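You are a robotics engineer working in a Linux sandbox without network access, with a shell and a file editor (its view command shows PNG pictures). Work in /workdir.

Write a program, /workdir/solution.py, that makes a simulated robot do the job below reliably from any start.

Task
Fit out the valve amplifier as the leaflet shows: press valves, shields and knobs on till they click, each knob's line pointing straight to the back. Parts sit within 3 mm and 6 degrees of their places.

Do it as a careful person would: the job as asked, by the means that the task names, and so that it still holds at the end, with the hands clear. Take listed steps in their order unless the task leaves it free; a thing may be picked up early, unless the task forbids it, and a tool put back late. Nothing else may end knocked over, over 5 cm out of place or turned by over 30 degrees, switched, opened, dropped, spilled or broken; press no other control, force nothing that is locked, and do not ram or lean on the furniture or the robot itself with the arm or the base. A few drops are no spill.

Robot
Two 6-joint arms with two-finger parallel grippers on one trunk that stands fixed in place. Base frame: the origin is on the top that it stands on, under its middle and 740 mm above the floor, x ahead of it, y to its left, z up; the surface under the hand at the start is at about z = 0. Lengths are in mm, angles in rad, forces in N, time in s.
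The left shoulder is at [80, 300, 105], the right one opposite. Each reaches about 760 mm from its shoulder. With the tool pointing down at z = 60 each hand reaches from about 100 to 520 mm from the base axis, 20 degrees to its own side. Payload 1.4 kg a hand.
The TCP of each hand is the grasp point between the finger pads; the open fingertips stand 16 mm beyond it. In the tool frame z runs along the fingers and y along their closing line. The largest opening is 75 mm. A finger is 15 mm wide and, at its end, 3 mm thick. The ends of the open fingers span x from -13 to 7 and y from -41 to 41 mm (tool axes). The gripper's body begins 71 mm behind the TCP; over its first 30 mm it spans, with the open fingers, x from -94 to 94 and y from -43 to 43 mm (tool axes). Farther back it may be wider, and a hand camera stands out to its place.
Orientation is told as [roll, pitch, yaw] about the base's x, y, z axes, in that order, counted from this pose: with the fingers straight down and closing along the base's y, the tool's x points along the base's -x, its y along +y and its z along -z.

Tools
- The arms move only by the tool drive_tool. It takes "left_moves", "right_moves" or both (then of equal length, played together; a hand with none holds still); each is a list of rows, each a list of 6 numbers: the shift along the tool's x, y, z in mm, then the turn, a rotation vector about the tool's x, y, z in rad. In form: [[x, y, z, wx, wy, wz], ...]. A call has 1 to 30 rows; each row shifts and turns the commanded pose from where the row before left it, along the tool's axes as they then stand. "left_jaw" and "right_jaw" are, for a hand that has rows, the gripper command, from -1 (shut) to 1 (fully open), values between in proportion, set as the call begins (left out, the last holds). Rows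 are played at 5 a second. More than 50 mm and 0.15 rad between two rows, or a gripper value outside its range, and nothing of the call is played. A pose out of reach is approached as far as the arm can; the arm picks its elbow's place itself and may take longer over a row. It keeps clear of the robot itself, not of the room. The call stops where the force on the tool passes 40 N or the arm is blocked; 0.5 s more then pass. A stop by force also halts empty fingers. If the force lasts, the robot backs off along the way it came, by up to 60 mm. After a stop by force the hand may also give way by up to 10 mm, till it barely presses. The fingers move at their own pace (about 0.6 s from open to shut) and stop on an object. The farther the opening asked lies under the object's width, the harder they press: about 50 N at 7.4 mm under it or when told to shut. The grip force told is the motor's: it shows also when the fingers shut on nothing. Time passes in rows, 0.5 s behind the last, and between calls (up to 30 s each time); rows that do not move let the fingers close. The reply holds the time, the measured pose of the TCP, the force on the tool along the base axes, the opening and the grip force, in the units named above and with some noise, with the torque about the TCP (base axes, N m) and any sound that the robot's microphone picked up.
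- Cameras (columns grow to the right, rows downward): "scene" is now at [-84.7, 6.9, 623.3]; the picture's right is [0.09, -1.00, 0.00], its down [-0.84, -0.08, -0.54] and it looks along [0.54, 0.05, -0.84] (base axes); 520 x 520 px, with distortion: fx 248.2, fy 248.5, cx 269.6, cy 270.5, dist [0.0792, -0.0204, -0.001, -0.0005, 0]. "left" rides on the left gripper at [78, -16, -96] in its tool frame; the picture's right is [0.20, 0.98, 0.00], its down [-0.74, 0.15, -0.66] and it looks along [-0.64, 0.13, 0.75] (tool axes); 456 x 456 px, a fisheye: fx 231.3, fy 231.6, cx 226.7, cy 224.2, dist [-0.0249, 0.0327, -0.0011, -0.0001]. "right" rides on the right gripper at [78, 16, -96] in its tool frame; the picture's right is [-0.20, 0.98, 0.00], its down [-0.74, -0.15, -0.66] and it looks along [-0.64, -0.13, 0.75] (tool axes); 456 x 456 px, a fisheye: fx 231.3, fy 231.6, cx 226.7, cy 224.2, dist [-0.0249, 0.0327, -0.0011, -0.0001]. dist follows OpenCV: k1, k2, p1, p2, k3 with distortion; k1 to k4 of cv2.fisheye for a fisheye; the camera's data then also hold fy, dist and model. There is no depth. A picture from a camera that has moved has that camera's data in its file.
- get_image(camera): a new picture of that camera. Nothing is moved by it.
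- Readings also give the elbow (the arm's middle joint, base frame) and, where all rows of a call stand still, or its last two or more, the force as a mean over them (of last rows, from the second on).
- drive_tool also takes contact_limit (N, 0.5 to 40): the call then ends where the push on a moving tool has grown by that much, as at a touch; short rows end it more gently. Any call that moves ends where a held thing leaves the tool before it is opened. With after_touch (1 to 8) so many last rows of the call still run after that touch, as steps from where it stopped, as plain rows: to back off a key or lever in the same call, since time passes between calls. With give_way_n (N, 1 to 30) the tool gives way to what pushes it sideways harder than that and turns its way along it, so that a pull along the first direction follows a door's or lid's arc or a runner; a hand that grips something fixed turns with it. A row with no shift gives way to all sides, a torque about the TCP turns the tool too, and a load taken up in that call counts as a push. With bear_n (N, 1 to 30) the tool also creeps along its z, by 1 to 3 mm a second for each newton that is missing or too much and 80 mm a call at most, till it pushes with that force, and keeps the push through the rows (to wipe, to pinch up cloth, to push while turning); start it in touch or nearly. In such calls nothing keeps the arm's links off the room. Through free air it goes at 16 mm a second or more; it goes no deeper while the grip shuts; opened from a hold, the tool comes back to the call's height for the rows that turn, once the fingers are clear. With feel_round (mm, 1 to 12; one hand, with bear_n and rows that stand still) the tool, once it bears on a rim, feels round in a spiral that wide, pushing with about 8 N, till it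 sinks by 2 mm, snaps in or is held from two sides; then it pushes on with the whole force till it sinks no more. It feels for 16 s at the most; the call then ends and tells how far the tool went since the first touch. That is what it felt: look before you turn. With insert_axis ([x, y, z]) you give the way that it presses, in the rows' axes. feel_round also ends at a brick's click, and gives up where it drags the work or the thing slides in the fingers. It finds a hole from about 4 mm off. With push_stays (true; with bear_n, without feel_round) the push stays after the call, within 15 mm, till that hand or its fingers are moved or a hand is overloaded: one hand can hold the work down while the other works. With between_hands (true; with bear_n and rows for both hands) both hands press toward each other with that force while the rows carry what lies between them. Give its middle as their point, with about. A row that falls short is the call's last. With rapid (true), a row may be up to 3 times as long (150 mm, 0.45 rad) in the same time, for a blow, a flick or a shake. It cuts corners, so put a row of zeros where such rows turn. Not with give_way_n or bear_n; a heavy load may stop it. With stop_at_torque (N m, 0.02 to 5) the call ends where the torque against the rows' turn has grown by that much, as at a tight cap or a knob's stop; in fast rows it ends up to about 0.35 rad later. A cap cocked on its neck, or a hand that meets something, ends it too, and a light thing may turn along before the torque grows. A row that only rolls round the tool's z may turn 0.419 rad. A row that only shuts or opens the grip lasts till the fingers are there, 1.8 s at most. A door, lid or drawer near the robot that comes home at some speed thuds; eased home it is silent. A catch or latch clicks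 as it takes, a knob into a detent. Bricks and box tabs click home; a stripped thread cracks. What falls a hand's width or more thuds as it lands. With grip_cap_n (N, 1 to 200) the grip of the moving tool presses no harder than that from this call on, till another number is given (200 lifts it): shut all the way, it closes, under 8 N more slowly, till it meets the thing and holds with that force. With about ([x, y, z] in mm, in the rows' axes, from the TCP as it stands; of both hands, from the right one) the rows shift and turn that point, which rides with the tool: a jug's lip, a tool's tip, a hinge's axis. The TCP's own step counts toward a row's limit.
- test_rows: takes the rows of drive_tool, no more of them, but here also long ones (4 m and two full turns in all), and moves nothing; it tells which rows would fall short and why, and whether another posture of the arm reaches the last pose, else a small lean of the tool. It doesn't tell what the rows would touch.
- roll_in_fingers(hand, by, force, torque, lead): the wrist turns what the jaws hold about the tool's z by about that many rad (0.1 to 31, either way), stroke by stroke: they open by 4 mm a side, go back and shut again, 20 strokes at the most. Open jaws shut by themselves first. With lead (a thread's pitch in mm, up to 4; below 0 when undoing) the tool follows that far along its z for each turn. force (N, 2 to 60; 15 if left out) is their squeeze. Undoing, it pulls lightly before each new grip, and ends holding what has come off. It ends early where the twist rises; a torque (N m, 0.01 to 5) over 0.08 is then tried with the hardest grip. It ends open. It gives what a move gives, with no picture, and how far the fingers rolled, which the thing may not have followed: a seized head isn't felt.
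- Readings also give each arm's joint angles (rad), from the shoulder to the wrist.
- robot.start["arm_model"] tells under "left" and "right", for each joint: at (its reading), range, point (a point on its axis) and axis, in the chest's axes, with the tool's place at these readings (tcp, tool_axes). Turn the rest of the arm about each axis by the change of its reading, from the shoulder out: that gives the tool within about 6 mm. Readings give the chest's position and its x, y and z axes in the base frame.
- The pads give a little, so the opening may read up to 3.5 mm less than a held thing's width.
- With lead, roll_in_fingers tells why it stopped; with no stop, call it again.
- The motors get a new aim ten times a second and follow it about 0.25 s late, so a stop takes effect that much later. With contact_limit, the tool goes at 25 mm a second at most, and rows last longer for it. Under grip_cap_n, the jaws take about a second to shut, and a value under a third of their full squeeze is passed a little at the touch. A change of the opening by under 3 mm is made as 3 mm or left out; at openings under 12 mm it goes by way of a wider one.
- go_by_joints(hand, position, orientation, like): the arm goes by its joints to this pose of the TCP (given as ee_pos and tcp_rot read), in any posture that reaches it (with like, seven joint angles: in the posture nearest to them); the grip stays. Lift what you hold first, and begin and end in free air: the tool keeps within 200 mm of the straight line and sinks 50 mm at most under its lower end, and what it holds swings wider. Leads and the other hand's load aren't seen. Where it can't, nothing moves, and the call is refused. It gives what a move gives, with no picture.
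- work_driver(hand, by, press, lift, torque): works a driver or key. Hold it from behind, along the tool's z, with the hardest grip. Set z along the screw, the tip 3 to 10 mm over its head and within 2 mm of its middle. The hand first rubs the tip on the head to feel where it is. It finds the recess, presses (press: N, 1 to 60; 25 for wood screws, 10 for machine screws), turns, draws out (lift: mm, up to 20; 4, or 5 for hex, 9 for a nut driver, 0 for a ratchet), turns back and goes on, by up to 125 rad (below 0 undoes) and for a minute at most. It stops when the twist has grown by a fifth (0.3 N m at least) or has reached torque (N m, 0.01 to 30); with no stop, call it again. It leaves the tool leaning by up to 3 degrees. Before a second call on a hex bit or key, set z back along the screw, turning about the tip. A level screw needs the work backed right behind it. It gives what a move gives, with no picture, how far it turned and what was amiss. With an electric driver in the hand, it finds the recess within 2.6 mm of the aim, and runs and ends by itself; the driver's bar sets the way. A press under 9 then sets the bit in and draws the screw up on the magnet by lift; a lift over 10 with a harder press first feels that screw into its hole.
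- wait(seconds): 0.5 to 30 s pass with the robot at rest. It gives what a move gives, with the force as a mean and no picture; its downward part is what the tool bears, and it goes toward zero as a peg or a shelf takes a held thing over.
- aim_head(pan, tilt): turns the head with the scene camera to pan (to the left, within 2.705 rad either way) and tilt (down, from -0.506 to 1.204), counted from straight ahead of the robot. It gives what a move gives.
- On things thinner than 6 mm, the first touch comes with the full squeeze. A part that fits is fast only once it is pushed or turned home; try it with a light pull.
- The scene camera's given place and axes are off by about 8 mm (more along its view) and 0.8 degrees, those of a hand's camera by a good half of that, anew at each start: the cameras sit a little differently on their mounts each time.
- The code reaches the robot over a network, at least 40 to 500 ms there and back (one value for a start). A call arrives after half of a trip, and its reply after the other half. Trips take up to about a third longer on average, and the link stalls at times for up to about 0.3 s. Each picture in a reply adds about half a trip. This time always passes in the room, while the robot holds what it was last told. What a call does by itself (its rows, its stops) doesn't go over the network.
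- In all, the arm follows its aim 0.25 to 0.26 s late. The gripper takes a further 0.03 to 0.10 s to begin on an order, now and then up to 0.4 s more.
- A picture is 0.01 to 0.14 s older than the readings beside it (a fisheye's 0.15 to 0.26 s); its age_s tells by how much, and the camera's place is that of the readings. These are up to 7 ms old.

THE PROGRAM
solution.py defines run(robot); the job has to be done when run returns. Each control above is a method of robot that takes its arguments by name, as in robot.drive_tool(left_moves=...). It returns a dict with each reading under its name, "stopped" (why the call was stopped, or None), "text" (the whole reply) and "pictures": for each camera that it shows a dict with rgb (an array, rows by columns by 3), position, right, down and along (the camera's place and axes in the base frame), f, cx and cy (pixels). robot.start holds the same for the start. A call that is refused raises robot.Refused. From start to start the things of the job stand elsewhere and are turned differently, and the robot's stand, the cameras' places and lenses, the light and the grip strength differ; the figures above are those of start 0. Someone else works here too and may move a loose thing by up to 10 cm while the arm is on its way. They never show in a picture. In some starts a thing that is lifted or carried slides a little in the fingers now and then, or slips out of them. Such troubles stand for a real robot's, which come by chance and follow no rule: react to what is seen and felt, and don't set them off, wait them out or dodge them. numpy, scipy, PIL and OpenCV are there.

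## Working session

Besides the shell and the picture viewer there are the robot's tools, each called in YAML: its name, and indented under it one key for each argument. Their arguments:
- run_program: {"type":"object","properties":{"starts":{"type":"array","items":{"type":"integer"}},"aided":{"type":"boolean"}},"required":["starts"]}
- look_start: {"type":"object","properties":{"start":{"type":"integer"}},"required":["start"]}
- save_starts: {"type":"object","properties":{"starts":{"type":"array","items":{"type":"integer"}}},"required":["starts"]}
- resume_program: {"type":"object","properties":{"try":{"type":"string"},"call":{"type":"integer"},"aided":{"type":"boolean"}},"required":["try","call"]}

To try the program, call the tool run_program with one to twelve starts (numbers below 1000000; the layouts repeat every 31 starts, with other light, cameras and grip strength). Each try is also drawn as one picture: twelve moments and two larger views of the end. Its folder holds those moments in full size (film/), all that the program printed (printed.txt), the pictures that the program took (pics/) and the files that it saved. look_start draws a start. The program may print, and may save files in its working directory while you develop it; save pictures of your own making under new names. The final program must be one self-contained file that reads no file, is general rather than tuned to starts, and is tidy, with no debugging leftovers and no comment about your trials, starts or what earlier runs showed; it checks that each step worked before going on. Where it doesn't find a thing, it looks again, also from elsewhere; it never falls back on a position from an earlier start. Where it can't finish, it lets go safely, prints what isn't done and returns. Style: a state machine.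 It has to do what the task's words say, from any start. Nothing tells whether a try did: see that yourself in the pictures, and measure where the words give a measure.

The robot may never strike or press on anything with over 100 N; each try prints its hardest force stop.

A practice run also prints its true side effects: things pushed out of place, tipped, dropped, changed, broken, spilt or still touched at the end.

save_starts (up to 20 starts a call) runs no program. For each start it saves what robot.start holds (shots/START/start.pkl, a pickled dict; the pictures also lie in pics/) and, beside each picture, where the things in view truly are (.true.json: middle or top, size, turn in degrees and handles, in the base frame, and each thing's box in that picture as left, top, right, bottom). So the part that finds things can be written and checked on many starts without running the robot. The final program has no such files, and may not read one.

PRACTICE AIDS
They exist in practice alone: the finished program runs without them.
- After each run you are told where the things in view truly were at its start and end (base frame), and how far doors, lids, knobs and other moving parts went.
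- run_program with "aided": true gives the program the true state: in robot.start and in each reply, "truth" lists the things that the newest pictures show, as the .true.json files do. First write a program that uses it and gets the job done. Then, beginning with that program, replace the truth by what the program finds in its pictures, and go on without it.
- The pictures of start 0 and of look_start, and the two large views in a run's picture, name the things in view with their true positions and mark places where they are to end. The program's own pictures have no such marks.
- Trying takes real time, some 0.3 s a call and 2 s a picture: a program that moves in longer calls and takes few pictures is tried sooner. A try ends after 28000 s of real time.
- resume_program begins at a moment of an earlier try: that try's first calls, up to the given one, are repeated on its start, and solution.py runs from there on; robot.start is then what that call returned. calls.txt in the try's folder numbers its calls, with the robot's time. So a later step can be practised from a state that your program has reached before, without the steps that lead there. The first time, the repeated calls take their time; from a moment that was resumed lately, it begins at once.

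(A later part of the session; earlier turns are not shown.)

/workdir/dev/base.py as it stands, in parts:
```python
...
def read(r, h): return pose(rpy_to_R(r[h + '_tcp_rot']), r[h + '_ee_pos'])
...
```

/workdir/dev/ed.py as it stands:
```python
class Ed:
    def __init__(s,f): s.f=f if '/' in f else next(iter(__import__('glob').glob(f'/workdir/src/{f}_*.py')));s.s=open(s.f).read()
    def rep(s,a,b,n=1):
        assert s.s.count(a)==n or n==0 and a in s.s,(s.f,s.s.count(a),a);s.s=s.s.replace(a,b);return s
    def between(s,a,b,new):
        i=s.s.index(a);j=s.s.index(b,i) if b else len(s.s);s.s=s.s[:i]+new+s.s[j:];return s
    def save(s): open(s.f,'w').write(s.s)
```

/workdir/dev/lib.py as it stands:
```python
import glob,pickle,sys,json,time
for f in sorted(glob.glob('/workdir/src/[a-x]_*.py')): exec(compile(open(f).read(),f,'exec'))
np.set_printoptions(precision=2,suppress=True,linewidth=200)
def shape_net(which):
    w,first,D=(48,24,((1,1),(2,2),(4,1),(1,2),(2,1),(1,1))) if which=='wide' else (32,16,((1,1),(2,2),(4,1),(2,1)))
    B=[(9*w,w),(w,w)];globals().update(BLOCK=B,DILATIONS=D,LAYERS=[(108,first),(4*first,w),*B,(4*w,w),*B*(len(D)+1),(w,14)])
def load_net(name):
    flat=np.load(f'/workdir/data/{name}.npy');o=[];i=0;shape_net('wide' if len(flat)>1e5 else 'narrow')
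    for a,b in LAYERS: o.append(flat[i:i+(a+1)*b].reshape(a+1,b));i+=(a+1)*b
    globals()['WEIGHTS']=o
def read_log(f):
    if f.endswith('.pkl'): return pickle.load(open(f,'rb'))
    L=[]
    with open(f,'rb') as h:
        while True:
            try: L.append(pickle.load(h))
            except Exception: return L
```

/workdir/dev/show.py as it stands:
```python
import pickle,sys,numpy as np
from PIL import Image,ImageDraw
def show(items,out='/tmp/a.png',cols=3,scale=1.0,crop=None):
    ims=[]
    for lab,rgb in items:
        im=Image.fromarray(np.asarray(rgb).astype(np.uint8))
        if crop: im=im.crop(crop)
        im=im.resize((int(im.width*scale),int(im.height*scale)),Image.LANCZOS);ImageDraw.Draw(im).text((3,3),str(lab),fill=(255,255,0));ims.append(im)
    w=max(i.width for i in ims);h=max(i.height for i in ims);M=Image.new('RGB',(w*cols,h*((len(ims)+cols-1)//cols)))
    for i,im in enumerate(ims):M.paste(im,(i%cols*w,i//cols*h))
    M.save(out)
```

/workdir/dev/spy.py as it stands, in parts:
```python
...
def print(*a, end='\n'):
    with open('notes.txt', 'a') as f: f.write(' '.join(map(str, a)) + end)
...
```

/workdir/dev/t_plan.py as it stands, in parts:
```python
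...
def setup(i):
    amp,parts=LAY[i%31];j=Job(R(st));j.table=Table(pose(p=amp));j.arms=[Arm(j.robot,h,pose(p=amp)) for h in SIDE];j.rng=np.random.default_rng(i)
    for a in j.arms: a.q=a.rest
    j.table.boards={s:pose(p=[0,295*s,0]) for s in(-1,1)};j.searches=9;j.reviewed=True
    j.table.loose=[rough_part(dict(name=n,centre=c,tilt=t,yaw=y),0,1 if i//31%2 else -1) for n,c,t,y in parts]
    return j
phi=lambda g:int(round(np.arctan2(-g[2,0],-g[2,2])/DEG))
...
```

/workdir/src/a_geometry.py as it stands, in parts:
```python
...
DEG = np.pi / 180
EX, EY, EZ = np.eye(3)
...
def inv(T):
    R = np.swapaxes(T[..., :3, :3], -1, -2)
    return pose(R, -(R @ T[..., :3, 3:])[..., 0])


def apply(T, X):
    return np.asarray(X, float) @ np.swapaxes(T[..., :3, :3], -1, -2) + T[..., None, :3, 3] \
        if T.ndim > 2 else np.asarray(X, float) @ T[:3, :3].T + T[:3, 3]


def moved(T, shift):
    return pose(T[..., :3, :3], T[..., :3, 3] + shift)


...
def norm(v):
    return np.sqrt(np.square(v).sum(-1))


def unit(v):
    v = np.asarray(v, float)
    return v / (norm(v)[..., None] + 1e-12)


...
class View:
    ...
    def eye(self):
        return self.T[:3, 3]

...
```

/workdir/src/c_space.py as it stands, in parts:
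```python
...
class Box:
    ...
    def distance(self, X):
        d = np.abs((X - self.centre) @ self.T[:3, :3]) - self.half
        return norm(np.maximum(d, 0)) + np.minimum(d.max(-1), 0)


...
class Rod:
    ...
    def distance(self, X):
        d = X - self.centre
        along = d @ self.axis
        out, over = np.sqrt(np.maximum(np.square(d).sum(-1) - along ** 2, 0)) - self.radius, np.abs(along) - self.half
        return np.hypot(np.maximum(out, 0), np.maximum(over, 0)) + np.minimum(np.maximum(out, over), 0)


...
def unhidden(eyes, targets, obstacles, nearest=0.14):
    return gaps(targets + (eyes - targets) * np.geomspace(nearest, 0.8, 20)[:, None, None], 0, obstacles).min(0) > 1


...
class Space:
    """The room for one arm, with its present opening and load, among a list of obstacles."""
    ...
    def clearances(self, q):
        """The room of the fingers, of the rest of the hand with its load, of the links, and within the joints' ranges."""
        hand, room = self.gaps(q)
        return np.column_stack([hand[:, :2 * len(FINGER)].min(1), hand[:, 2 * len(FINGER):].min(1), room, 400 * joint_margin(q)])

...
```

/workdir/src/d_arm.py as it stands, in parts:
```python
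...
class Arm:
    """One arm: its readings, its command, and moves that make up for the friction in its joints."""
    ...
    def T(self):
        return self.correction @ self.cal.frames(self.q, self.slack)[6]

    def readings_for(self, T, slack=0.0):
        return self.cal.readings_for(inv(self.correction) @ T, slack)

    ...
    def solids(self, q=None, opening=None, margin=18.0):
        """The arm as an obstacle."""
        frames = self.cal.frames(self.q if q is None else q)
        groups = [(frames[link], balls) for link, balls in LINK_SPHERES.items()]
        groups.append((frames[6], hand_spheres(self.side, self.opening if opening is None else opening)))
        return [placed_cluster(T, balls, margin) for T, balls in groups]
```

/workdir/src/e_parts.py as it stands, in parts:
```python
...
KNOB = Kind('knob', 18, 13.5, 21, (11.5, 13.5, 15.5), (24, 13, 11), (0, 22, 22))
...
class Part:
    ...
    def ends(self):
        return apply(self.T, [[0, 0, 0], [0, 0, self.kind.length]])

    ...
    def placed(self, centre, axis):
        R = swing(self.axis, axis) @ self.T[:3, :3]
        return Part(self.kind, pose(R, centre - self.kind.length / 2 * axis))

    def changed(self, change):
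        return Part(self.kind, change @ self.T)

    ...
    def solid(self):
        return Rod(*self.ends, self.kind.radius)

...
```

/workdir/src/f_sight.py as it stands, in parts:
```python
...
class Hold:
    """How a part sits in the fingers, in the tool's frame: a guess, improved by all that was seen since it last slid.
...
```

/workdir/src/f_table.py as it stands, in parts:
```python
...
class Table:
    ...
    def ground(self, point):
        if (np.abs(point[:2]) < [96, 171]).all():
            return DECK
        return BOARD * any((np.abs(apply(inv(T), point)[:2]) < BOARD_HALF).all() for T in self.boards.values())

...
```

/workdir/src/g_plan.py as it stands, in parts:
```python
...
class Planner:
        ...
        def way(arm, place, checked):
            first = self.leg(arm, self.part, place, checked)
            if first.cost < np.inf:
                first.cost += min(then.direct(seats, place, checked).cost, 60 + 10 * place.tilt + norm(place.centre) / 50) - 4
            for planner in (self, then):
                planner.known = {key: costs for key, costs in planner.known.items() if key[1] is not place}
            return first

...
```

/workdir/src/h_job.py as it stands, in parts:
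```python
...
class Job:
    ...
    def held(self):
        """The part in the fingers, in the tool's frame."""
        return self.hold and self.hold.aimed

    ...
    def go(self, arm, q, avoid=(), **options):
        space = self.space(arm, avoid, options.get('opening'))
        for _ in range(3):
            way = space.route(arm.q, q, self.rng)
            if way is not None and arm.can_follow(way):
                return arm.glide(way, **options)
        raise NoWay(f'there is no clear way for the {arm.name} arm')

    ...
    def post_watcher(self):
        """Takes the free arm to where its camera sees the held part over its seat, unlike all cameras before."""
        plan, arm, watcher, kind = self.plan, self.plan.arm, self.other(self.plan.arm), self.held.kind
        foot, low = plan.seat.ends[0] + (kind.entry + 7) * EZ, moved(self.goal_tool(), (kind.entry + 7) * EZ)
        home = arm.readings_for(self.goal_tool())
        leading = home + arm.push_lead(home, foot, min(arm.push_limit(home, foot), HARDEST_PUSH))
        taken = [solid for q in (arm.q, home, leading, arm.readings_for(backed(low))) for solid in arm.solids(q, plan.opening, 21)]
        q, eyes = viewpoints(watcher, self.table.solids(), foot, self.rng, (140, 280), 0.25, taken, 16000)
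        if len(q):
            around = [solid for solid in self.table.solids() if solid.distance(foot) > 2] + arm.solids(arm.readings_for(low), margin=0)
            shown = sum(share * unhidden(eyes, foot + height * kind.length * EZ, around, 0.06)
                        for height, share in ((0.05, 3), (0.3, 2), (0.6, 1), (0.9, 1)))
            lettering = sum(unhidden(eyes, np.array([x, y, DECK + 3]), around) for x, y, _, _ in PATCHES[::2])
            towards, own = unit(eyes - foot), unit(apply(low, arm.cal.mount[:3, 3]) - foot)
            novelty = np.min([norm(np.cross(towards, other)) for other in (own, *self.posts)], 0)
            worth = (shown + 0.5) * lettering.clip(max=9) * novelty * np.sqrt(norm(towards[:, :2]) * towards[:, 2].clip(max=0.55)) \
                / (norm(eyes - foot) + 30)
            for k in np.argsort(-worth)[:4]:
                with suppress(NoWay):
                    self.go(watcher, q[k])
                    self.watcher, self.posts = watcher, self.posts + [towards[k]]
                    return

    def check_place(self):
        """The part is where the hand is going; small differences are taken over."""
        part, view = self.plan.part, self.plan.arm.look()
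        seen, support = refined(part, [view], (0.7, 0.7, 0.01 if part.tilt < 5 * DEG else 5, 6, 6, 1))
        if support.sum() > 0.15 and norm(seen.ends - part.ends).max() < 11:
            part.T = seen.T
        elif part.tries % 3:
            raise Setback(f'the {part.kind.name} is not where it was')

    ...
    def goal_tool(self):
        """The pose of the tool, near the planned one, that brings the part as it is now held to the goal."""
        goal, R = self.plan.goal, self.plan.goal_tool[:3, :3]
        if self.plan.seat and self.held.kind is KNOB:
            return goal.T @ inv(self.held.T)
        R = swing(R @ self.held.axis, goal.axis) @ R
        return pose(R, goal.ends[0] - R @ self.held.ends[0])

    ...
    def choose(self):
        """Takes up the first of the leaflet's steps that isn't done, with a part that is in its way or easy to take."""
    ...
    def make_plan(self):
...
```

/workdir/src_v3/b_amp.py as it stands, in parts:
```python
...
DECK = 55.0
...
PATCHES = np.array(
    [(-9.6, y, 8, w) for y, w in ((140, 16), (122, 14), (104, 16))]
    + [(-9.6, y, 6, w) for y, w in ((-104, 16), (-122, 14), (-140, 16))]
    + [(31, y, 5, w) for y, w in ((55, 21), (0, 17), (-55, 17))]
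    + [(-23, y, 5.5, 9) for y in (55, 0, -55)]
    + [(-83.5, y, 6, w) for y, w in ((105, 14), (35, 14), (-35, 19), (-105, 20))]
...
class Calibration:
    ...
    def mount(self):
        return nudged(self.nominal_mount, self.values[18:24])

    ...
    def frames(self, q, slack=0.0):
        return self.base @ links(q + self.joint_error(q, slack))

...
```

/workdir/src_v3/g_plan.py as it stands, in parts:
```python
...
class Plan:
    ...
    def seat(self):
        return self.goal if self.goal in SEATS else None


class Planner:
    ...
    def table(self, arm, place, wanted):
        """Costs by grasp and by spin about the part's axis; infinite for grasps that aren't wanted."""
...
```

```bash
cd /workdir && cat dev/v_seq.py; python3 dev/v_seq.py 023/12:211,212,249,250,251,252 023/13:55,57
```

```text
exec(open('dev/lib.py').read()); exec(open('dev/truth.py').read())
sys.path.insert(0,'dev')
from show import show
items=[]
for a in sys.argv[1:]:
    r,idx=a.split(':');L=read_log(glob.glob(f'data/{r.replace("/","_start")}.*')[0])
    for i in map(int,idx.split(',')):
        e=L[i];v=view_of(e);I=np.ascontiguousarray((255*(v.rgb/255)**.75).astype('u1'))
        for t in e['truth']:
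            if t['name'] in NAMES: cv2.circle(I,tuple(v.project(t['centre']-e['amp']).round().astype(int).tolist()),2,(0,255,0),-1)
        if e['held']:
            k=next(k for k in KINDS if k.name==e['held'][0]);P=v.project(Part(k,e['held'][3]@e['held'][1]).ends).round().astype(int).tolist();cv2.line(I,tuple(P[0]),tuple(P[1]),(255,0,255),1)
        items.append((f"{r} {i} {e['tag']} {e['cam'][0]} p{e['patches']} w{e['opening']:.0f}",I))
show(items,'/tmp/a.png',cols=min(len(items),4) if len(items)<13 else 5,scale=.8 if len(items)<13 else .65)
```

View /tmp/a.png

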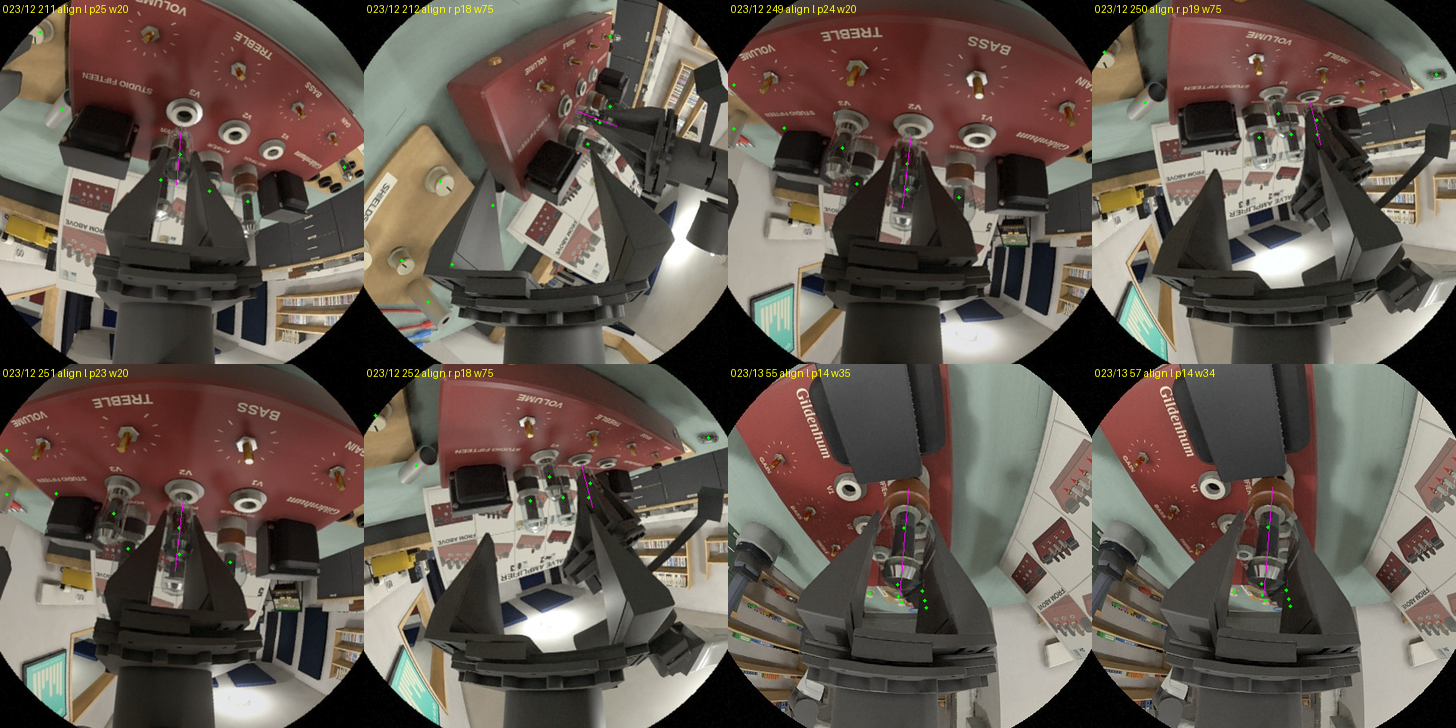

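```bash
cd /workdir && cat dev/t_plan.py; sed -n 1,212p src/b_amp.py | cut -c1-170 | grep -v "^    '" | head -190
```

```text
import os;os.environ['OPENBLAS_NUM_THREADS']='1'
exec(open('dev/lib.py').read()); exec(open('dev/truth.py').read())
class R:
    def __init__(s,st): s.start=st
st=pickle.load(open(f'shots/0/start.pkl','rb'));LAY=pickle.load(open('data/layouts.tab','rb'))
def setup(i):
    amp,parts=LAY[i%31];j=Job(R(st));j.table=Table(pose(p=amp));j.arms=[Arm(j.robot,h,pose(p=amp)) for h in SIDE];j.rng=np.random.default_rng(i)
    for a in j.arms: a.q=a.rest
    j.table.boards={s:pose(p=[0,295*s,0]) for s in(-1,1)};j.searches=9;j.reviewed=True
    j.table.loose=[rough_part(dict(name=n,centre=c,tilt=t,yaw=y),0,1 if i//31%2 else -1) for n,c,t,y in parts]
    return j
phi=lambda g:int(round(np.arctan2(-g[2,0],-g[2,2])/DEG))
if __name__=='__main__':
  for i in map(int,sys.argv[1:]):
    j=setup(i);out=f'{i}:';T0=time.time()
    for k in KINDS:
        for s in [s for s in SEATS if s.kind is k][:j.table.lacking(k)]: j.table.fitted.append(s)
    for n in range(30):
        t0=time.time()
        if j.choose()!=j.inspect: break
        try: j.make_plan()
        except Setback: 
            out+=f' [{j.part.kind.name[:3]} {j.part.centre.round()} NONE]'
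            if j.part.tries>2: break
            continue
        p=j.plan;k=p.part.kind;j.table.loose.remove(p.part);lim=p.seat and p.arm.push_limit(p.arm.readings_for(p.goal_tool),p.seat.ends[0]);weak=p.seat and lim<k.snap-3
        if p.cost>14 or weak or not p.seat or p.part.tilt>.1: out+=f" {k.name[:3]}{'L'*int(p.part.tilt>.1)}({p.arm.name[0]}{p.cost:.0f}@{phi(p.grasp)}"+(f' weak{lim:.0f}' if weak else '' if p.seat else f' rest{p.goal.tilt/DEG:.0f}')+(' ENDS' if p.grip is k.by_ends else ' narrow' if p.opening<p.grip.width+10 else '')+')'
        if weak: j.table.loose.append(Part(k,moved(p.seat.T,5*EZ),p.part.tries//2))
        elif p.seat: j.table.fitted.append(p.seat)
        else:
            q=Part(k,p.goal.T) if k is not KNOB or p.goal.tilt>1 else p.goal.placed(p.goal.centre*[1,1,0]+(9+j.table.ground(p.goal.centre))*EZ,EZ)
            j.table.loose.append(Part(k,q.T if k is KNOB else Part(k,np.eye(4)).placed(q.centre,q.axis).T,p.part.tries))
    print(out,len(j.table.fitted),f'legs {n} {time.time()-T0:.0f}s',flush=True)


# ---------------------------------------------------------------- the amplifier
# The world frame sits on the table under the middle of the chassis, x towards its back.

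DECK = 55.0
LARGE_SOCKETS = [np.array([56.0, y, DECK + 12]) for y in (55, 0, -55)]
SMALL_SOCKETS = [np.array([0.0, y, DECK + 8]) for y in (55, 0, -55)]
SHAFTS = [np.array([-60.0, y, DECK + 16]) for y in (105, 35, -35, -105)]

# The lettering on the deck, one bit a cell, seen from above with the back at the top.
PRINT_CELL, PRINT_CORNER, PRINT_SHAPE = 0.5, np.array([48.0, 170.0]), (290, 680)
PRINT_BITS = (
# Patches of the print that are matched: x, y, half height, half width.
PATCHES = np.array(
    [(-9.6, y, 8, w) for y, w in ((140, 16), (122, 14), (104, 16))]
    + [(-9.6, y, 6, w) for y, w in ((-104, 16), (-122, 14), (-140, 16))]
    + [(31, y, 5, w) for y, w in ((55, 21), (0, 17), (-55, 17))]
    + [(-23, y, 5.5, 9) for y in (55, 0, -55)]
    + [(-83.5, y, 6, w) for y, w in ((105, 14), (35, 14), (-35, 19), (-105, 20))]
    + [p for _, y, _ in SHAFTS for p in ((-44.5, y, 5.5, 13), (-61, y + 16, 15, 5.5), (-61, y - 16, 15, 5.5))])


def deck_grid(pad=0):
    x, y = np.meshgrid(*(PRINT_CORNER[i] - PRINT_CELL * np.arange(-pad, PRINT_SHAPE[i] + pad) for i in (0, 1)),
                       indexing='ij')
    return np.stack([x, y, np.full_like(x, DECK)], -1)


def draw_print():
    bits = np.unpackbits(np.frombuffer(zlib.decompress(base64.b85decode(PRINT_BITS)), np.uint8))
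    ink, grid = bits.reshape(PRINT_SHAPE).astype(float), deck_grid()
    for shaft in SHAFTS:
        for angle in np.arange(-135, 136, 27) * DEG:
            tick = np.abs((grid - shaft) @ turn(2, angle) - 17.5 * EX) / PRINT_CELL
            ink += np.clip(3.5 - tick[..., 0], 0, 1) * np.clip(1.3 - tick[..., 1], 0, 1)
    return cv2.GaussianBlur(ink.astype(np.float32), (0, 0), 0.8)


PRINT = draw_print()


def peak(scores):
    """The best score of a table and its row and column, to a fraction of a cell."""
    _, best, _, (c, r) = cv2.minMaxLoc(scores)
    if not (0 < r < scores.shape[0] - 1 and 0 < c < scores.shape[1] - 1):
        return -1.0, np.zeros(2)
    vertex = [0.5 * (a - b) / min(a + b - 2 * best, -1e-9) for a, _, b in (scores[r - 1:r + 2, c], scores[r, c - 1:c + 2])]
    return best, np.array([r, c]) + vertex


def patch_scores(view, T, search):
    """For each patch in a view whose pose is about T: its place, and how well it fits at each shift up to search."""
    pad = int(search / PRINT_CELL)
    seen = sample(view.rgb[..., 1].astype(np.float32), view.project(deck_grid(pad), T), cv2.INTER_CUBIC)
    ink = cv2.GaussianBlur(PRINT, (0, 0), 1.5) if search > 5 else PRINT
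    for patch in PATCHES:
        place = np.array([*patch[:2], DECK])
        if view.inside(view.project(place, T), 5):
            (r0, c0), (r1, c1) = (np.round((PRINT_CORNER - patch[:2] + s * patch[2:]) / PRINT_CELL).astype(int)
                                  for s in (-1, 1))
            yield place, cv2.matchTemplate(seen[r0:r1 + 2 * pad, c0:c1 + 2 * pad], ink[r0:r1, c0:c1], cv2.TM_CCOEFF_NORMED)


def match_print(view, T, search):
    """The places on the deck and in the picture of the patches that are found."""
    places, pixels = [], []
    for place, scores in patch_scores(view, T, search):
        score, at = peak(scores)
        if score > 0.55:
            places.append(place)
            pixels.append(view.project(place - [*(at * PRINT_CELL - search), 0], T))
    return np.reshape(places, (-1, 3)), np.reshape(pixels, (-1, 2))


def print_shift(view, search=60):
    """The shift of a roughly known camera that most patches agree on."""
    votes = np.zeros((int(2 * search / PRINT_CELL) + 1,) * 2, np.float32)
    for _, scores in patch_scores(view, view.T, search):
        votes += cv2.dilate((scores - 0.45).clip(0), np.ones((17, 17)))
    return np.array([*(peak(cv2.GaussianBlur(votes, (0, 0), 4))[1] * PRINT_CELL - search), 0])


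def track_print(view, spread):
    """Refines a view's pose, known to the covariance spread, on the print.

    Gives the pose, the number of patches that agree with it and their information matrix."""
    prior, x = np.linalg.cholesky(np.linalg.inv(spread)).T, np.zeros(6)
    doubt = np.sqrt(np.trace(spread[3:, 3:]) + 200 ** 2 * np.trace(spread[:3, :3]))
    if doubt > 5:
        x[3:] = print_shift(view) @ view.T[:3, :3]
    for search, slack in ((14, 4.0), (7, 1.5), (3, 0.5), (2, 0.3))[0 if doubt > 5 else 1 if doubt > 1.5 else 2:]:
        places, pixels = match_print(view, nudged(view.T, x), search)
        if len(places) < 3:
            return view.T, 0, np.zeros((6, 6))

        def misfit(x):
            return (view.project(places, nudged(view.T, x)) - pixels) / slack

        for _ in range(8):
            error = misfit(x)
            slope = np.stack([(misfit(x + d) - error).ravel() / 1e-5 for d in 1e-5 * np.eye(6)], 1)
            weight = np.repeat(1 / (1 + np.square(error).sum(1) / 2), 2)
            information = slope.T @ (weight[:, None] * slope)
            x = x - np.linalg.solve(information + prior.T @ prior, slope.T @ (weight * error.ravel()) + prior.T @ prior @ x)
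    return nudged(view.T, x), int((norm(error) * slack < 0.8).sum()), information


def level_grid(low, high, cell, height):
    x, y = np.meshgrid(*(np.arange(a, b + 1, cell) for a, b in zip(low, high)), indexing='ij')
    return np.stack([x, y, np.full(x.shape, height)], -1)


def best_outline(image, grid, outline, half, yaws):
    """The score and the level pose at which outline(x, y), a table of weights, fits an image on a grid best."""
    cell, found = grid[1, 0, 0] - grid[0, 0, 0], []
    for yaw in yaws * DEG:
        model = outline(*np.moveaxis(level_grid(-half, half, cell, 0) @ turn(2, yaw), -1, 0)[:2]).astype(np.float32)
        score, at = peak(cv2.matchTemplate(image.astype(np.float32), model, cv2.TM_CCORR))
        found.append((score / model.clip(0).sum(), yaw, *(grid[0, 0, :2] + half + cell * at)))
    score, yaw, x, y = max(found)
    return score, pose(turn(2, yaw), [x, y, 0])


def locate_amplifier(view):
    """The world frame in the base frame, from the red deck in a view of the scene camera, or None."""
    def outline(x, y):
        deck, front = (np.abs(x) < 95) & (np.abs(y) < 170), (x > -135) & (x < -95) & (np.abs(y) < 170)
        return np.where(deck, 1.0 * ((x < 10) | (np.abs(y) < 80)), np.where(front, 0, -1.5))

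    grid = level_grid((60, -440), (560, 440), 4.0, DECK)
    r, g, b = np.moveaxis(sample(view.rgb, view.project(grid)).astype(np.float32) + 4, -1, 0)
    redness = np.log(r * b / g ** 2)
    red = (redness > 0.5 * np.percentile(redness, 95)) & (r > 1.3 * g)
    score, world = best_outline(red, grid, outline, np.array([140, 210]), np.arange(-30, 31, 3))
    return world if score > 0.4 else None


# ---------------------------------------------------------------- calibration

class Calibration:
    """Where an arm's hand truly is for given readings; learnt from pictures of the print.

    Its values: joint offsets, sag per unit of gravity torque, backlash, camera mount and the pose of the base."""
    MEAN = np.concatenate([np.zeros(6), np.array([0, 0.04, 0.04, 0.24, 0.6, 0.16]) * DEG,
                           np.array([0.17, 0.03, 0.03, 0.03, 0.07, 0.07]) * DEG, np.zeros(12)])
    SPREAD = np.concatenate([np.array([0.8, 0.8, 0.8, 2.5, 1.2, 1.5]) * DEG, np.array([0.01, 0.03, 0.04, 0.1, 0.15, 0.1]) * DEG,
                             np.full(6, 0.02 * DEG), [0.5 * DEG] * 3, [4.0] * 3, [0.8 * DEG] * 2, [3 * DEG, 15, 15, 3]])
    NOISE = np.diag(np.square([0.08 * DEG] * 3 + [0.3] * 3))

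    def __init__(self, side, base):
        self.nominal_mount, self.nominal_base = camera_mount(side), base
        self.values, self.covariance = self.MEAN.copy(), np.diag(self.SPREAD ** 2)
        self.samples = []

    @property
    def mount(self):
        return nudged(self.nominal_mount, self.values[18:24])

    @property
    def base(self):
        return nudged(self.nominal_base, self.values[24:])

    def joint_error(self, q, slack):
        v = self.values
        return v[:6] + v[6:12] * gravity_torque(links(q)) - v[12:18] * slack

    def frames(self, q, slack=0.0):
        return self.base @ links(q + self.joint_error(q, slack))

    def readings_for(self, T, slack=0.0):
        true = solve_joints(inv(self.base) @ T)
        return true - self.joint_error(true - self.joint_error(true, slack), slack)

    def camera(self, q, slack):
        """The camera's pose, and how it turns and shifts, in its own axes, with each of the values."""
        frames = self.frames(q, slack)
        T, base, torque = frames[6] @ self.mount, self.base, gravity_torque(links(q))
        by_joints = np.roll(jacobian(frames, T[:3, 3]), 3, 0)
        by_base = np.block([[base[:3, :3], np.zeros((3, 3))],
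                            [np.cross(base[:3, :3].T, T[:3, 3] - base[:3, 3]).T, base[:3, :3]]])
        own = np.kron(np.eye(2), T[:3, :3].T)
        return T, np.hstack([own @ by_joints, own @ by_joints * torque, -own @ by_joints * slack, np.eye(6), own @ by_base])

    def learn(self, q, slack, T, information):
        weight = np.linalg.inv(np.linalg.inv(information + 1e-4 * np.eye(6)) + self.NOISE)
        self.samples = self.samples[:20] + self.samples[20:][-40:] + [(q, slack, T, weight)]
        for _ in range(3 if len(self.samples) < 8 else 1):
            normal, pull = np.diag(self.SPREAD ** -2), (self.MEAN - self.values) / self.SPREAD ** 2
            for k, (q, slack, T, weight) in enumerate(self.samples):
```

```bash
cd /workdir && cat > dev/t_post.py <<'E'
__name__='x';exec(open('dev/t_plan.py').read())
vp=viewpoints
def viewpoints(*a,**k):
    q,e=vp(*a,**k);global NQ;NQ=len(q);return q,e
def glide(a,way,**k): a.q=way[-1]
Arm.glide=glide;Arm.can_follow=lambda a,w:True
for i in map(int,sys.argv[1:]):
    j=setup(i);print('layout',i,LAY[i%31][0])
    for n in range(30):
        if j.choose()!=j.inspect: break
        try: j.make_plan()
        except Setback: break
        p=j.plan;k=p.part.kind;j.table.loose.remove(p.part)
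        if p.seat:
            a=p.arm;j.hold=Hold(Part(k,inv(p.grasp)));a.q=a.readings_for(moved(j.goal_tool(),(k.lift+12)*EZ));a.opening=k.across.width;out=''
            for _ in range(2):
                t0=time.time();j.watcher=None;j.post_watcher();w=j.watcher
                if w:
                    foot=p.seat.ends[0]+(k.entry+7)*EZ;d=(w.T@w.cal.mount)[:3,3]-foot;own=(moved(j.goal_tool(),(k.entry+7)*EZ)@a.cal.mount)[:3,3]-foot
                    out+=f' n{NQ:3} az{np.arctan2(d[1],d[0])/DEG:4.0f} el{np.arcsin(unit(d)[2])/DEG:3.0f} d{norm(d):.0f} ang{np.arccos(unit(d)@unit(own))/DEG:3.0f} |'
                else: out+=f' n{NQ} NONE |'
            print(f' {k.name[:4]} y{p.seat.T[1,3]:4.0f} {a.name[0]}@{phi(p.grasp):3} own az{np.arctan2(own[1],own[0])/DEG:4.0f} el{np.arcsin(unit(own)[2])/DEG:3.0f}',out,f'{time.time()-t0:.1f}s')
            j.hold=None;j.table.fitted.append(p.seat)
            for a in j.arms: a.q=a.rest;a.opening=75
        else:
            q=Part(k,p.goal.T) if k is not KNOB or p.goal.tilt>1 else p.goal.placed(p.goal.centre*[1,1,0]+(9+j.table.ground(p.goal.centre))*EZ,EZ)
            j.table.loose.append(Part(k,q.T if k is KNOB else Part(k,np.eye(4)).placed(q.centre,q.axis).T,p.part.tries))
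E
python3 dev/t_post.py 12 13 0 3
```

```text
layout 12 [285.  50.   0.]
 rect y  55 l@ 15 own az  89 el 50  n  2 az-121 el 35 d275 ang 91 | n  3 az -71 el 52 d278 ang 77 | 0.7s
 powe y -55 l@ 15 own az  99 el 51  n  9 az-151 el 35 d250 ang 75 | n  1 az-179 el 24 d267 ang 67 | 0.6s
 powe y   0 l@ 15 own az  89 el 51  n0 NONE | n  4 az-126 el 28 d269 ang 95 | 0.6s
 prea y -55 l@ 15 own az-161 el 48  n  5 az-131 el 21 d273 ang 36 | n  5 az -92 el 29 d270 ang 55 | 0.5s
 prea y   0 l@ 15 own az-171 el 46  n  8 az-116 el 25 d266 ang 48 | n 10 az-141 el 32 d272 ang 27 | 0.5s
 prea y  55 l@ 60 own az-173 el  8  n  5 az -34 el 74 d254 ang 94 | n  3 az-128 el 37 d266 ang 50 | 0.6s
 shie y  55 r@ 30 own az-168 el 36  n  6 az 120 el 27 d266 ang 61 | n 10 az  86 el 48 d269 ang 73 | 0.4s
 shie y   0 r@ 23 own az-178 el 42  n  5 az 116 el 28 d279 ang 54 | n  4 az 124 el 47 d249 ang 41 | 0.8s
 shie y -55 r@ 68 own az-157 el  4  n 23 az 112 el 31 d268 ang 89 | n 24 az 161 el 43 d264 ang 54 | 0.5s
 knob y 105 r@ 23 own az-118 el 35  n  1 az  88 el 53 d219 ang 89 | n0 NONE | 0.4s
 knob y  35 r@ -7 own az -14 el 62  n  2 az 111 el 38 d220 ang 71 | n0 NONE | 0.5s
 knob y -35 r@ 15 own az -39 el 42  n  2 az 141 el 16 d273 ang123 | n  5 az  87 el 44 d238 ang 81 | 0.6s
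 knob y-105 r@  7 own az -39 el 42  n0 NONE | n0 NONE | 0.4s
layout 13 [285.  50.   0.]
 rect y  55 l@ 15 own az  89 el 50  n  5 az-111 el 16 d271 ang111 | n  5 az-179 el 27 d272 ang 71 | 0.6s
 powe y -55 l@ 15 own az  99 el 51  n  9 az-152 el 35 d266 ang 74 | n  7 az-120 el 48 d251 ang 76 | 0.7s
 powe y   0 l@ 15 own az  89 el 51  n  3 az-112 el 32 d273 ang 95 | n  5 az-174 el 25 d280 ang 75 | 0.5s
 prea y -55 l@ 15 own az-161 el 48  n  5 az-128 el 27 d267 ang 33 | n  1 az -94 el 27 d279 ang 55 | 0.5s
 prea y   0 l@ 15 own az-171 el 46  n  6 az-130 el 25 d256 ang 39 | n  6 az-136 el 46 d274 ang 24 | 0.5s
 prea y  55 l@ 60 own az-173 el  8  n  7 az -78 el 28 d274 ang 91 | n  5 az-136 el 28 d242 ang 40 | 0.8s
 shie y  55 r@ 30 own az-168 el 36  n  9 az 118 el 38 d237 ang 58 | n  8 az 120 el 15 d278 ang 67 | 0.5s
 shie y   0 r@ 23 own az-178 el 42  n  4 az 140 el 22 d279 ang 40 | n  2 az 131 el 36 d272 ang 39 | 0.6s
 shie y -55 r@ 15 own az-179 el 50  n  7 az 140 el 30 d253 ang 37 | n  5 az 119 el 21 d276 ang 56 | 0.5s
 knob y  35 r@ 15 own az -69 el 42  n  1 az  87 el 37 d245 ang 98 | n  2 az  89 el 40 d250 ang 95 | 0.5s
 knob y-105 r@  0 own az-161 el 55  n 15 az 116 el 17 d279 ang 72 | n  9 az  85 el 16 d273 ang 90 | 0.5s
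 knob y 105 r@ 23 own az-161 el 55  n0 NONE | n0 NONE | 0.6s
 knob y -35 r@  7 own az-161 el 55  n0 NONE | n0 NONE | 0.6s
layout 0 [285.  50.   0.]
 rect y  55 l@ 15 own az  89 el 50  n  1 az -98 el 16 d278 ang114 | n  1 az-124 el 24 d265 ang100 | 1.0s
 powe y -55 l@ 15 own az  99 el 51  n  5 az-146 el 20 d236 ang 89 | n  4 az 178 el 17 d255 ang 70 | 0.6s
 powe y   0 l@ 15 own az  89 el 51  n  6 az-125 el 38 d272 ang 87 | n  6 az -59 el 38 d263 ang 87 | 1.0s
 prea y -55 l@ 15 own az-161 el 48  n  6 az -96 el 27 d279 ang 54 | n  8 az-134 el 22 d278 ang 34 | 0.7s
 prea y   0 l@ 15 own az-171 el 46  n  7 az-134 el 33 d272 ang 31 | n 13 az-109 el 18 d267 ang 58 | 0.6s
 prea y  55 l@  7 own az-171 el 46  n0 NONE | n0 NONE | 0.6s
 shie y  55 r@ 68 own az-167 el  4  n 22 az  74 el 51 d252 ang104 | n 20 az 141 el 25 d232 ang 54 | 0.6s
 shie y -55 r@ 52 own az -87 el 18  n 38 az 153 el 33 d244 ang104 | n 37 az 104 el 26 d236 ang135 | 0.7s
 shie y   0 r@ 68 own az-177 el  4  n 16 az 122 el 44 d259 ang 67 | n  8 az  66 el 51 d279 ang103 | 0.8s
 knob y 105 r@ 23 own az-177 el  4  n0 NONE | n0 NONE | 0.6s
 knob y  35 r@  7 own az-100 el 48  n  1 az 121 el 56 d269 ang 71 | n  1 az 125 el 43 d238 ang 81 | 0.6s
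 knob y -35 r@  7 own az-100 el 48  n0 NONE | n0 NONE | 0.6s
 knob y-105 r@ 52 own az-177 el  7  n 20 az  67 el 23 d236 ang111 | n 11 az  53 el 40 d268 ang114 | 0.6s
layout 3 [285.  50.   0.]
 rect y  55 l@ 15 own az  89 el 50  n  3 az-124 el 19 d266 ang105 | n  2 az-144 el 18 d275 ang 97 | 0.7s
 powe y -55 l@ 15 own az  99 el 51  n 10 az-128 el 45 d257 ang 76 | n  3 az-144 el 37 d252 ang 76 | 0.5s
 powe y   0 l@ 15 own az  89 el 51  n0 NONE | n  2 az-124 el 28 d250 ang 96 | 0.6s
 prea y -55 l@ 15 own az-161 el 48  n  3 az -94 el 23 d270 ang 58 | n  3 az-116 el 18 d258 ang 47 | 0.6s
 prea y   0 l@ 15 own az-171 el 46  n 11 az-112 el 21 d270 ang 54 | n  5 az-148 el 35 d268 ang 21 | 0.6s
 prea y  55 l@ 60 own az-173 el  8  n  1 az -93 el 66 d279 ang 79 | n  4 az -71 el 29 d267 ang 96 | 0.5s
 shie y  55 r@ 30 own az-168 el 36  n  5 az 110 el 17 d278 ang 74 | n  5 az 100 el 44 d247 ang 67 | 0.4s
 shie y   0 r@ 23 own az-178 el 42  n  3 az 125 el 45 d277 ang 41 | n  2 az 146 el 16 d251 ang 40 | 0.6s
 shie y -55 r@ 68 own az-157 el  4  n 16 az 123 el 28 d245 ang 79 | n 19 az 100 el 58 d271 ang 93 | 0.5s
 knob y 105 r@ 23 own az-157 el  4  n0 NONE | n0 NONE | 0.4s
 knob y  35 r@  7 own az-100 el 48  n0 NONE | n  1 az 122 el 44 d236 ang 81 | 0.7s
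 knob y -35 r@  7 own az -90 el 48  n0 NONE | n  1 az  97 el 41 d262 ang 91 | 0.5s
 knob y-105 r@  7 own az-130 el 48  n  2 az 134 el 27 d254 ang 74 | n  1 az 140 el 24 d260 ang 72 | 0.5s
```

```bash
cd /workdir && python3 - <<'E'
exec(open('dev/ed.py').read())
e=Ed('g')
e.s+='''

def ahead(cameras, point):
    """Whether cameras (n, 4, 4) have a point well inside their picture, and clear of their own fingers."""
    local = ((point - cameras[:, :3, 3])[:, None] @ cameras[:, :3, :3])[:, 0]
    across, down = unit(local[:, :2]).T * np.arctan2(norm(local[:, :2]), local[:, 2])
    return (np.maximum(np.abs(across), np.abs(down)) < 0.9) & (np.hypot(across, down) < 1.0) & (down < -0.2)


def watching_posts(arm, solids, taken, around, part, known, rng):
    """Joint angles and directions from which an arm sees a part and the print best, unlike the known directions.

    The arm keeps clear of the solids and of the room that is taken; what stands around may hide the part."""
    space, foot = Space(arm, [*solids, *taken]), part.ends[0]

    def worth(q):
        free, value = space.clearances(q).min(1) > 22, np.zeros(len(q))
        if free.any():
            cameras = arm.cal.frames(q[free])[:, 6] @ arm.cal.mount
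            eyes = cameras[:, :3, 3]
            shown = sum(share * ahead(cameras, point) * unhidden(eyes, point, around, 0.06) for share, point in
                        zip((4, 2, 1, 1), foot + np.outer((0.05, 0.3, 0.6, 0.9), part.ends[1] - foot)))
            lettering = sum(ahead(cameras, point) * unhidden(eyes, point, around)
                            for point in PATCHES[::2, :3] * [1, 1, 0] + (DECK + 3) * EZ)
            towards = unit(eyes - foot)
            novelty = np.min([norm(np.cross(towards, other)) for other in known], 0)
            value[free] = (shown + 0.5) * (lettering.clip(max=8) + 0.1) * novelty / norm(eyes - foot).clip(150) * \\
                np.sqrt(norm(towards[:, :2]) * towards[:, 2].clip(0.01, 0.55))
        return value

    q = viewpoints(arm, solids, foot, rng, (200, 360), 0.25, taken, 16000)[0]
    if len(q):
        q = q[np.argsort(-worth(q))[:6]]
        for reach in np.geomspace(0.15, 0.04, 7):
            steps = rng.normal(size=(len(q), 40, 6)) * reach * [0.5, 0.7, 0.7, 1.2, 1, 1.5] * (np.arange(40) > 0)[:, None]
            values = worth((q[:, None] + steps).reshape(-1, 6)).reshape(len(q), -1)
            q = q + steps[np.arange(len(q)), values.argmax(1)]
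        q = q[np.argsort(-values.max(1))]
    return zip(q, unit((arm.cal.frames(q)[:, 6] @ arm.cal.mount)[:, :3, 3] - foot))
'''
e.save()
e=Ed('h')
e.between("        q, eyes = viewpoints(watcher, self.table.solids(), foot","    def check_place","""        around = [solid for solid in self.table.solids() if solid.distance(foot) > 2] + arm.solids(arm.readings_for(low), margin=0)
        known = [unit(apply(low, arm.cal.mount[:3, 3]) - foot), *self.posts]
        for q, direction in watching_posts(watcher, self.table.solids(), taken, around, self.held.changed(low), known, self.rng):
            with suppress(NoWay):
                self.go(watcher, q)
                self.watcher, self.posts = watcher, self.posts + [direction]
                return

""")
e.save()
E
python3 dev/t_post.py 12 13 0; tail -1 data/net1.log
```

```text
layout 12 [285.  50.   0.]
 rect y  55 l@ 15 own az  89 el 50  n102 az-128 el 39 d281 ang 85 | n 98 az -74 el 23 d286 ang106 | 1.5s
 powe y -55 l@ 15 own az  99 el 51  n 44 az-105 el 45 d293 ang 82 | n 51 az 176 el 28 d262 ang 60 | 1.6s
 powe y   0 l@ 15 own az  89 el 51  n 83 az-125 el 35 d200 ang 89 | n 79 az 165 el 25 d262 ang 62 | 1.7s
 prea y -55 l@ 15 own az-161 el 48  n 69 az -85 el 30 d224 ang 59 | n 58 az-124 el 30 d239 ang 33 | 1.5s
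 prea y   0 l@ 15 own az-171 el 46  n 90 az-136 el 22 d229 ang 38 | n 72 az-157 el 29 d235 ang 20 | 1.5s
 prea y  55 l@ 60 own az-173 el  8  n 52 az -69 el 31 d243 ang 98 | n 68 az-128 el 35 d236 ang 49 | 2.1s
 shie y  55 r@ 30 own az-168 el 36  n 29 az  86 el 33 d221 ang 83 | n 22 az 139 el 26 d228 ang 46 | 1.9s
 shie y   0 r@ 23 own az-178 el 42  n 44 az 118 el 29 d212 ang 52 | n 39 az 153 el 22 d243 ang 32 | 2.0s
 shie y -55 r@ 68 own az-157 el  4  n107 az 115 el 33 d227 ang 86 | n100 az 164 el 34 d220 ang 46 | 1.7s
 knob y 105 r@ 23 own az-118 el 35  n0 NONE | n  1 az 108 el 38 d176 ang 96 | 0.5s
 knob y  35 r@ -7 own az -14 el 62  n  3 az  91 el 24 d315 ang 75 | n  1 az  47 el 41 d278 ang 41 | 0.7s
 knob y -35 r@ 15 own az -39 el 42  n 36 az 125 el 33 d204 ang103 | n 41 az  69 el 24 d310 ang 87 | 1.7s
 knob y-105 r@  7 own az -90 el 48  n 46 az 104 el 32 d222 ang 99 | n 50 az 131 el 19 d261 ang104 | 1.5s
layout 13 [285.  50.   0.]
 rect y  55 l@ 15 own az  89 el 50  n112 az-125 el 33 d180 ang 92 | n 96 az -62 el 33 d311 ang 94 | 1.5s
 powe y -55 l@ 15 own az  99 el 51  n 44 az-144 el 30 d261 ang 82 | n 53 az -79 el 46 d257 ang 83 | 1.3s
 powe y   0 l@ 15 own az  89 el 51  n 76 az-125 el 41 d207 ang 84 | n 69 az 163 el 28 d274 ang 59 | 1.3s
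 prea y -55 l@ 15 own az-161 el 48  n 56 az -82 el 27 d300 ang 63 | n 60 az-126 el 22 d238 ang 38 | 1.3s
 prea y   0 l@ 15 own az-171 el 46  n 95 az-111 el 22 d252 ang 54 | n 91 az-138 el 32 d219 ang 29 | 1.4s
 prea y  55 l@ 60 own az-173 el  8  n 61 az -64 el 34 d269 ang101 | n 52 az-126 el 32 d241 ang 50 | 1.4s
 shie y  55 r@ 30 own az-168 el 36  n 28 az 113 el 32 d225 ang 64 | n 20 az 152 el 34 d252 ang 33 | 1.3s
 shie y   0 r@ 23 own az-178 el 42  n 46 az 118 el 34 d223 ang 50 | n 54 az 150 el 30 d238 ang 28 | 1.6s
 shie y -55 r@ 15 own az-179 el 50  n 72 az 114 el 30 d199 ang 53 | n 75 az 152 el 26 d218 ang 33 | 2.1s
 knob y  35 r@ 15 own az -69 el 42  n  3 az 115 el 34 d237 ang104 | n  3 az 151 el 30 d308 ang100 | 1.8s
 knob y-105 r@  0 own az-161 el 55  n 94 az 121 el 26 d314 ang 62 | n106 az  74 el 18 d332 ang 93 | 2.0s
 knob y 105 r@ 23 own az-161 el 55  n0 NONE | n0 NONE | 0.4s
 knob y -35 r@  7 own az -90 el 48  n  9 az  92 el 34 d247 ang 98 | n 18 az 132 el 21 d247 ang102 | 1.8s
layout 0 [285.  50.   0.]
 rect y  55 l@ 15 own az  89 el 50  n 96 az-128 el 39 d259 ang 86 | n113 az -67 el 24 d297 ang103 | 1.5s
 powe y -55 l@ 15 own az  99 el 51  n 54 az-148 el 39 d178 ang 73 | n 50 az -74 el 45 d292 ang 84 | 1.6s
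 powe y   0 l@ 15 own az  89 el 51  n 67 az-126 el 35 d221 ang 90 | n 89 az -62 el 34 d273 ang 92 | 1.5s
 prea y -55 l@ 15 own az-161 el 48  n 74 az -79 el 34 d229 ang 60 | n 83 az-122 el 25 d237 ang 39 | 1.3s
 prea y   0 l@ 15 own az-171 el 46  n 79 az-136 el 24 d223 ang 36 | n 84 az -73 el 29 d301 ang 75 | 1.8s
 prea y  55 l@  7 own az  60 el 54  n 34 az-120 el 34 d250 ang 93 | n 51 az -59 el 33 d370 ang 79 | 1.3s
 shie y  55 r@ 68 own az-167 el  4  n 48 az  85 el 32 d228 ang103 | n 47 az 146 el 31 d199 ang 51 | 1.5s
 shie y -55 r@ 52 own az -87 el 18  n179 az 151 el 40 d176 ang101 | n165 az  88 el 43 d206 ang119 | 1.5s
 shie y   0 r@ 60 own az 163 el 11  n  8 az  70 el 43 d282 ang 84 | n 10 az 123 el 31 d257 ang 42 | 1.3s
 knob y 105 r@ 23 own az-118 el 35  n0 NONE | n  2 az  78 el 35 d190 ang108 | 0.6s
 knob y  35 r@  7 own az-100 el 48  n  3 az 117 el 32 d319 ang 94 | n  1 az 154 el 21 d284 ang 85 | 0.7s
 knob y -35 r@  7 own az -90 el 48  n 13 az 113 el 36 d247 ang 94 | n 27 az  80 el 28 d339 ang103 | 1.5s
 knob y-105 r@  7 own az-140 el 49  n 86 az  92 el 33 d212 ang 87 | n 71 az 145 el 21 d303 ang 65 | 1.8s
60000 5859s ce 0.296 err 1.55 pooled [1.13 1.72 1.29 1.8 ]
```

```bash
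cd /workdir && cat dev/p_seq.py | head -20; python3 dev/p_seq.py 023/12:44-74:power | cut -c1-200
```

```text
exec(open('dev/lib.py').read()); exec(open('dev/truth.py').read())
f=lambda v,n=0:'['+' '.join(f'{x:.{n}f}' for x in v)+']'
for a in sys.argv[1:]:
    r,idx,words=a.split(':');L=read_log(glob.glob(f'data/{r.replace("/","_start")}.*')[0]);i0,i1=map(int,idx.split('-'));print('--',a)
    for i in range(i0,min(i1+1,len(L))):
        e=L[i];o=''
        if e['held'] and e['held'][2]!=e['cam']: continue
        for word in words.split(','):
            for t in sorted([t for t in e['truth'] if word in t['name'] and t['name'] in NAMES],key=lambda t:norm(t['centre']-e['amp']-e['tool'][:3,3]))[:1]: o+=f" {word[:3]}{f(t['centre']-e['amp'])} t{t['tilt']} in{f(apply(inv(e['tool']),t['centre']-e['amp']),1)}"
        if e['held']: p=Part(next(k for k in KINDS if k.name==e['held'][0]),e['tool']@e['held'][1]);o+=f" foot{f(p.ends[0],1)} ax{f(p.axis[:2]/DEG)}"
        print(i,e['tag'][:5],e['cam'][0],int(e['time']),f"p{e['patches']} w{e['opening']:.0f} q{f(e['q'],2)}"+o)
-- 023/12:44-74:power
44 surve l 340 p10 w75 q[-0.58 -0.75 0.70 1.36 -0.08 -0.17] pow[42 233 53] t0 in[-140.1 134.5 91.0]
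45 surve r 357 p6 w75 q[1.28 0.48 -0.37 0.72 0.33 0.13] pow[42 233 53] t0 in[-47.8 -174.1 116.7]
46 inspe l 384 p0 w75 q[0.91 0.10 0.23 1.24 -0.33 -0.83] pow[42 295 53] t0 in[88.7 8.0 102.7]
47 inspe l 389 p0 w75 q[0.37 0.20 0.18 1.25 0.41 -1.46] pow[42 295 53] t0 in[88.8 25.7 3.7]
48 pick l 395 p0 w50 q[0.36 -0.08 0.39 0.99 0.11 -0.32] pow[42 295 53] t0 in[37.9 -47.3 45.1]
49 pick l 399 p0 w50 q[0.38 -0.00 0.50 0.80 0.09 -0.30] pow[42 295 53] t0 in[38.8 -48.0 -1.6]
50 lift l 402 p0 w34 q[0.39 -0.00 0.50 0.80 0.09 -0.31] pow[42 295 53] t0 in[40.7 -47.8 -2.8] foot[44.3 359.4 9.0] ax[-0 0]
51 lift l 406 p0 w34 q[0.38 -0.02 0.41 0.91 0.09 -0.31] pow[42 295 53] t0 in[46.4 -47.5 22.7] foot[42.8 359.1 34.8] ax[0 0]
52 line_ l 427 p15 w34 q[-0.57 0.23 -0.08 1.34 -0.32 1.35] pow[42 233 53] t0 in[178.4 -73.2 31.4] foot[55.6 57.0 88.5] ax[0 -0]
54 align l 432 p13 w34 q[-0.62 0.24 -0.04 1.27 -0.24 1.29] pow[42 233 53] t0 in[175.9 -75.3 28.7] foot[57.3 53.8 77.2] ax[-1 0]
56 align l 448 p14 w34 q[-0.62 0.23 -0.04 1.28 -0.23 1.30] pow[42 233 53] t0 in[173.2 -74.2 31.9] foot[56.0 55.1 76.5] ax[0 1]
58 align l 453 p13 w34 q[-0.62 0.23 -0.04 1.28 -0.24 1.30] pow[42 233 53] t0 in[174.4 -74.9 30.4] foot[56.5 54.1 77.1] ax[0 2]
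60 press l 462 p16 w34 q[-0.64 0.26 -0.00 1.24 -0.22 1.29] pow[42 233 53] t0 in[171.6 -75.0 20.7] foot[55.4 54.2 61.2] ax[1 0]
62 relea l 476 p18 w50 q[-0.60 0.25 -0.17 1.41 -0.22 1.33] pow[42 233 53] t0 in[171.7 -77.4 63.5]
63 relea r 476 p22 w75 q[0.86 -0.66 1.04 0.09 -0.04 1.56] pow[42 233 53] t0 in[178.5 59.2 284.7]
64 inspe l 492 p0 w50 q[-0.15 0.27 -0.05 1.33 0.30 0.38] pow[42 295 53] t0 in[41.4 -20.9 85.0]
65 inspe l 498 p7 w50 q[0.29 0.11 0.24 1.16 -0.41 1.51] pow[41 295 53] t2 in[14.6 -42.5 38.3]
66 inspe l 507 p0 w50 q[0.51 -0.35 0.69 0.70 -0.49 0.50] pow[41 293 53] t3 in[27.3 -22.1 52.6]
67 inspe l 515 p0 w50 q[0.09 -0.51 0.87 0.58 0.40 -0.65] pow[55 290 56] t21 in[20.4 -35.2 31.6]
68 inspe l 520 p0 w50 q[0.03 -0.41 0.70 0.80 0.55 -1.47] pow[42 233 53] t0 in[95.0 27.5 11.7]
69 inspe l 525 p0 w50 q[0.42 0.01 0.45 1.26 0.02 -1.89] pow[42 233 53] t0 in[76.4 32.3 23.6]
70 searc l 530 p0 w50 q[0.52 0.03 0.17 1.37 -0.06 -0.82] pow[42 233 53] t0 in[83.3 -46.3 98.3]
71 searc l 540 p12 w50 q[0.58 -0.09 0.28 1.24 -0.48 1.69] pow[87 272 22] t105 in[-43.5 -21.2 155.9]
72 searc l 553 p12 w50 q[-0.11 0.04 0.10 1.38 0.07 -1.88] pow[42 233 53] t0 in[-46.3 30.8 100.9]
73 searc l 559 p0 w50 q[-0.56 -0.26 0.38 1.03 0.57 -0.78] pow[42 233 53] t0 in[46.9 50.0 109.9]
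74 searc l 566 p15 w50 q[-0.52 -0.87 0.62 1.29 -0.06 0.39] pow[42 233 53] t0 in[3.5 126.5 145.3]
```

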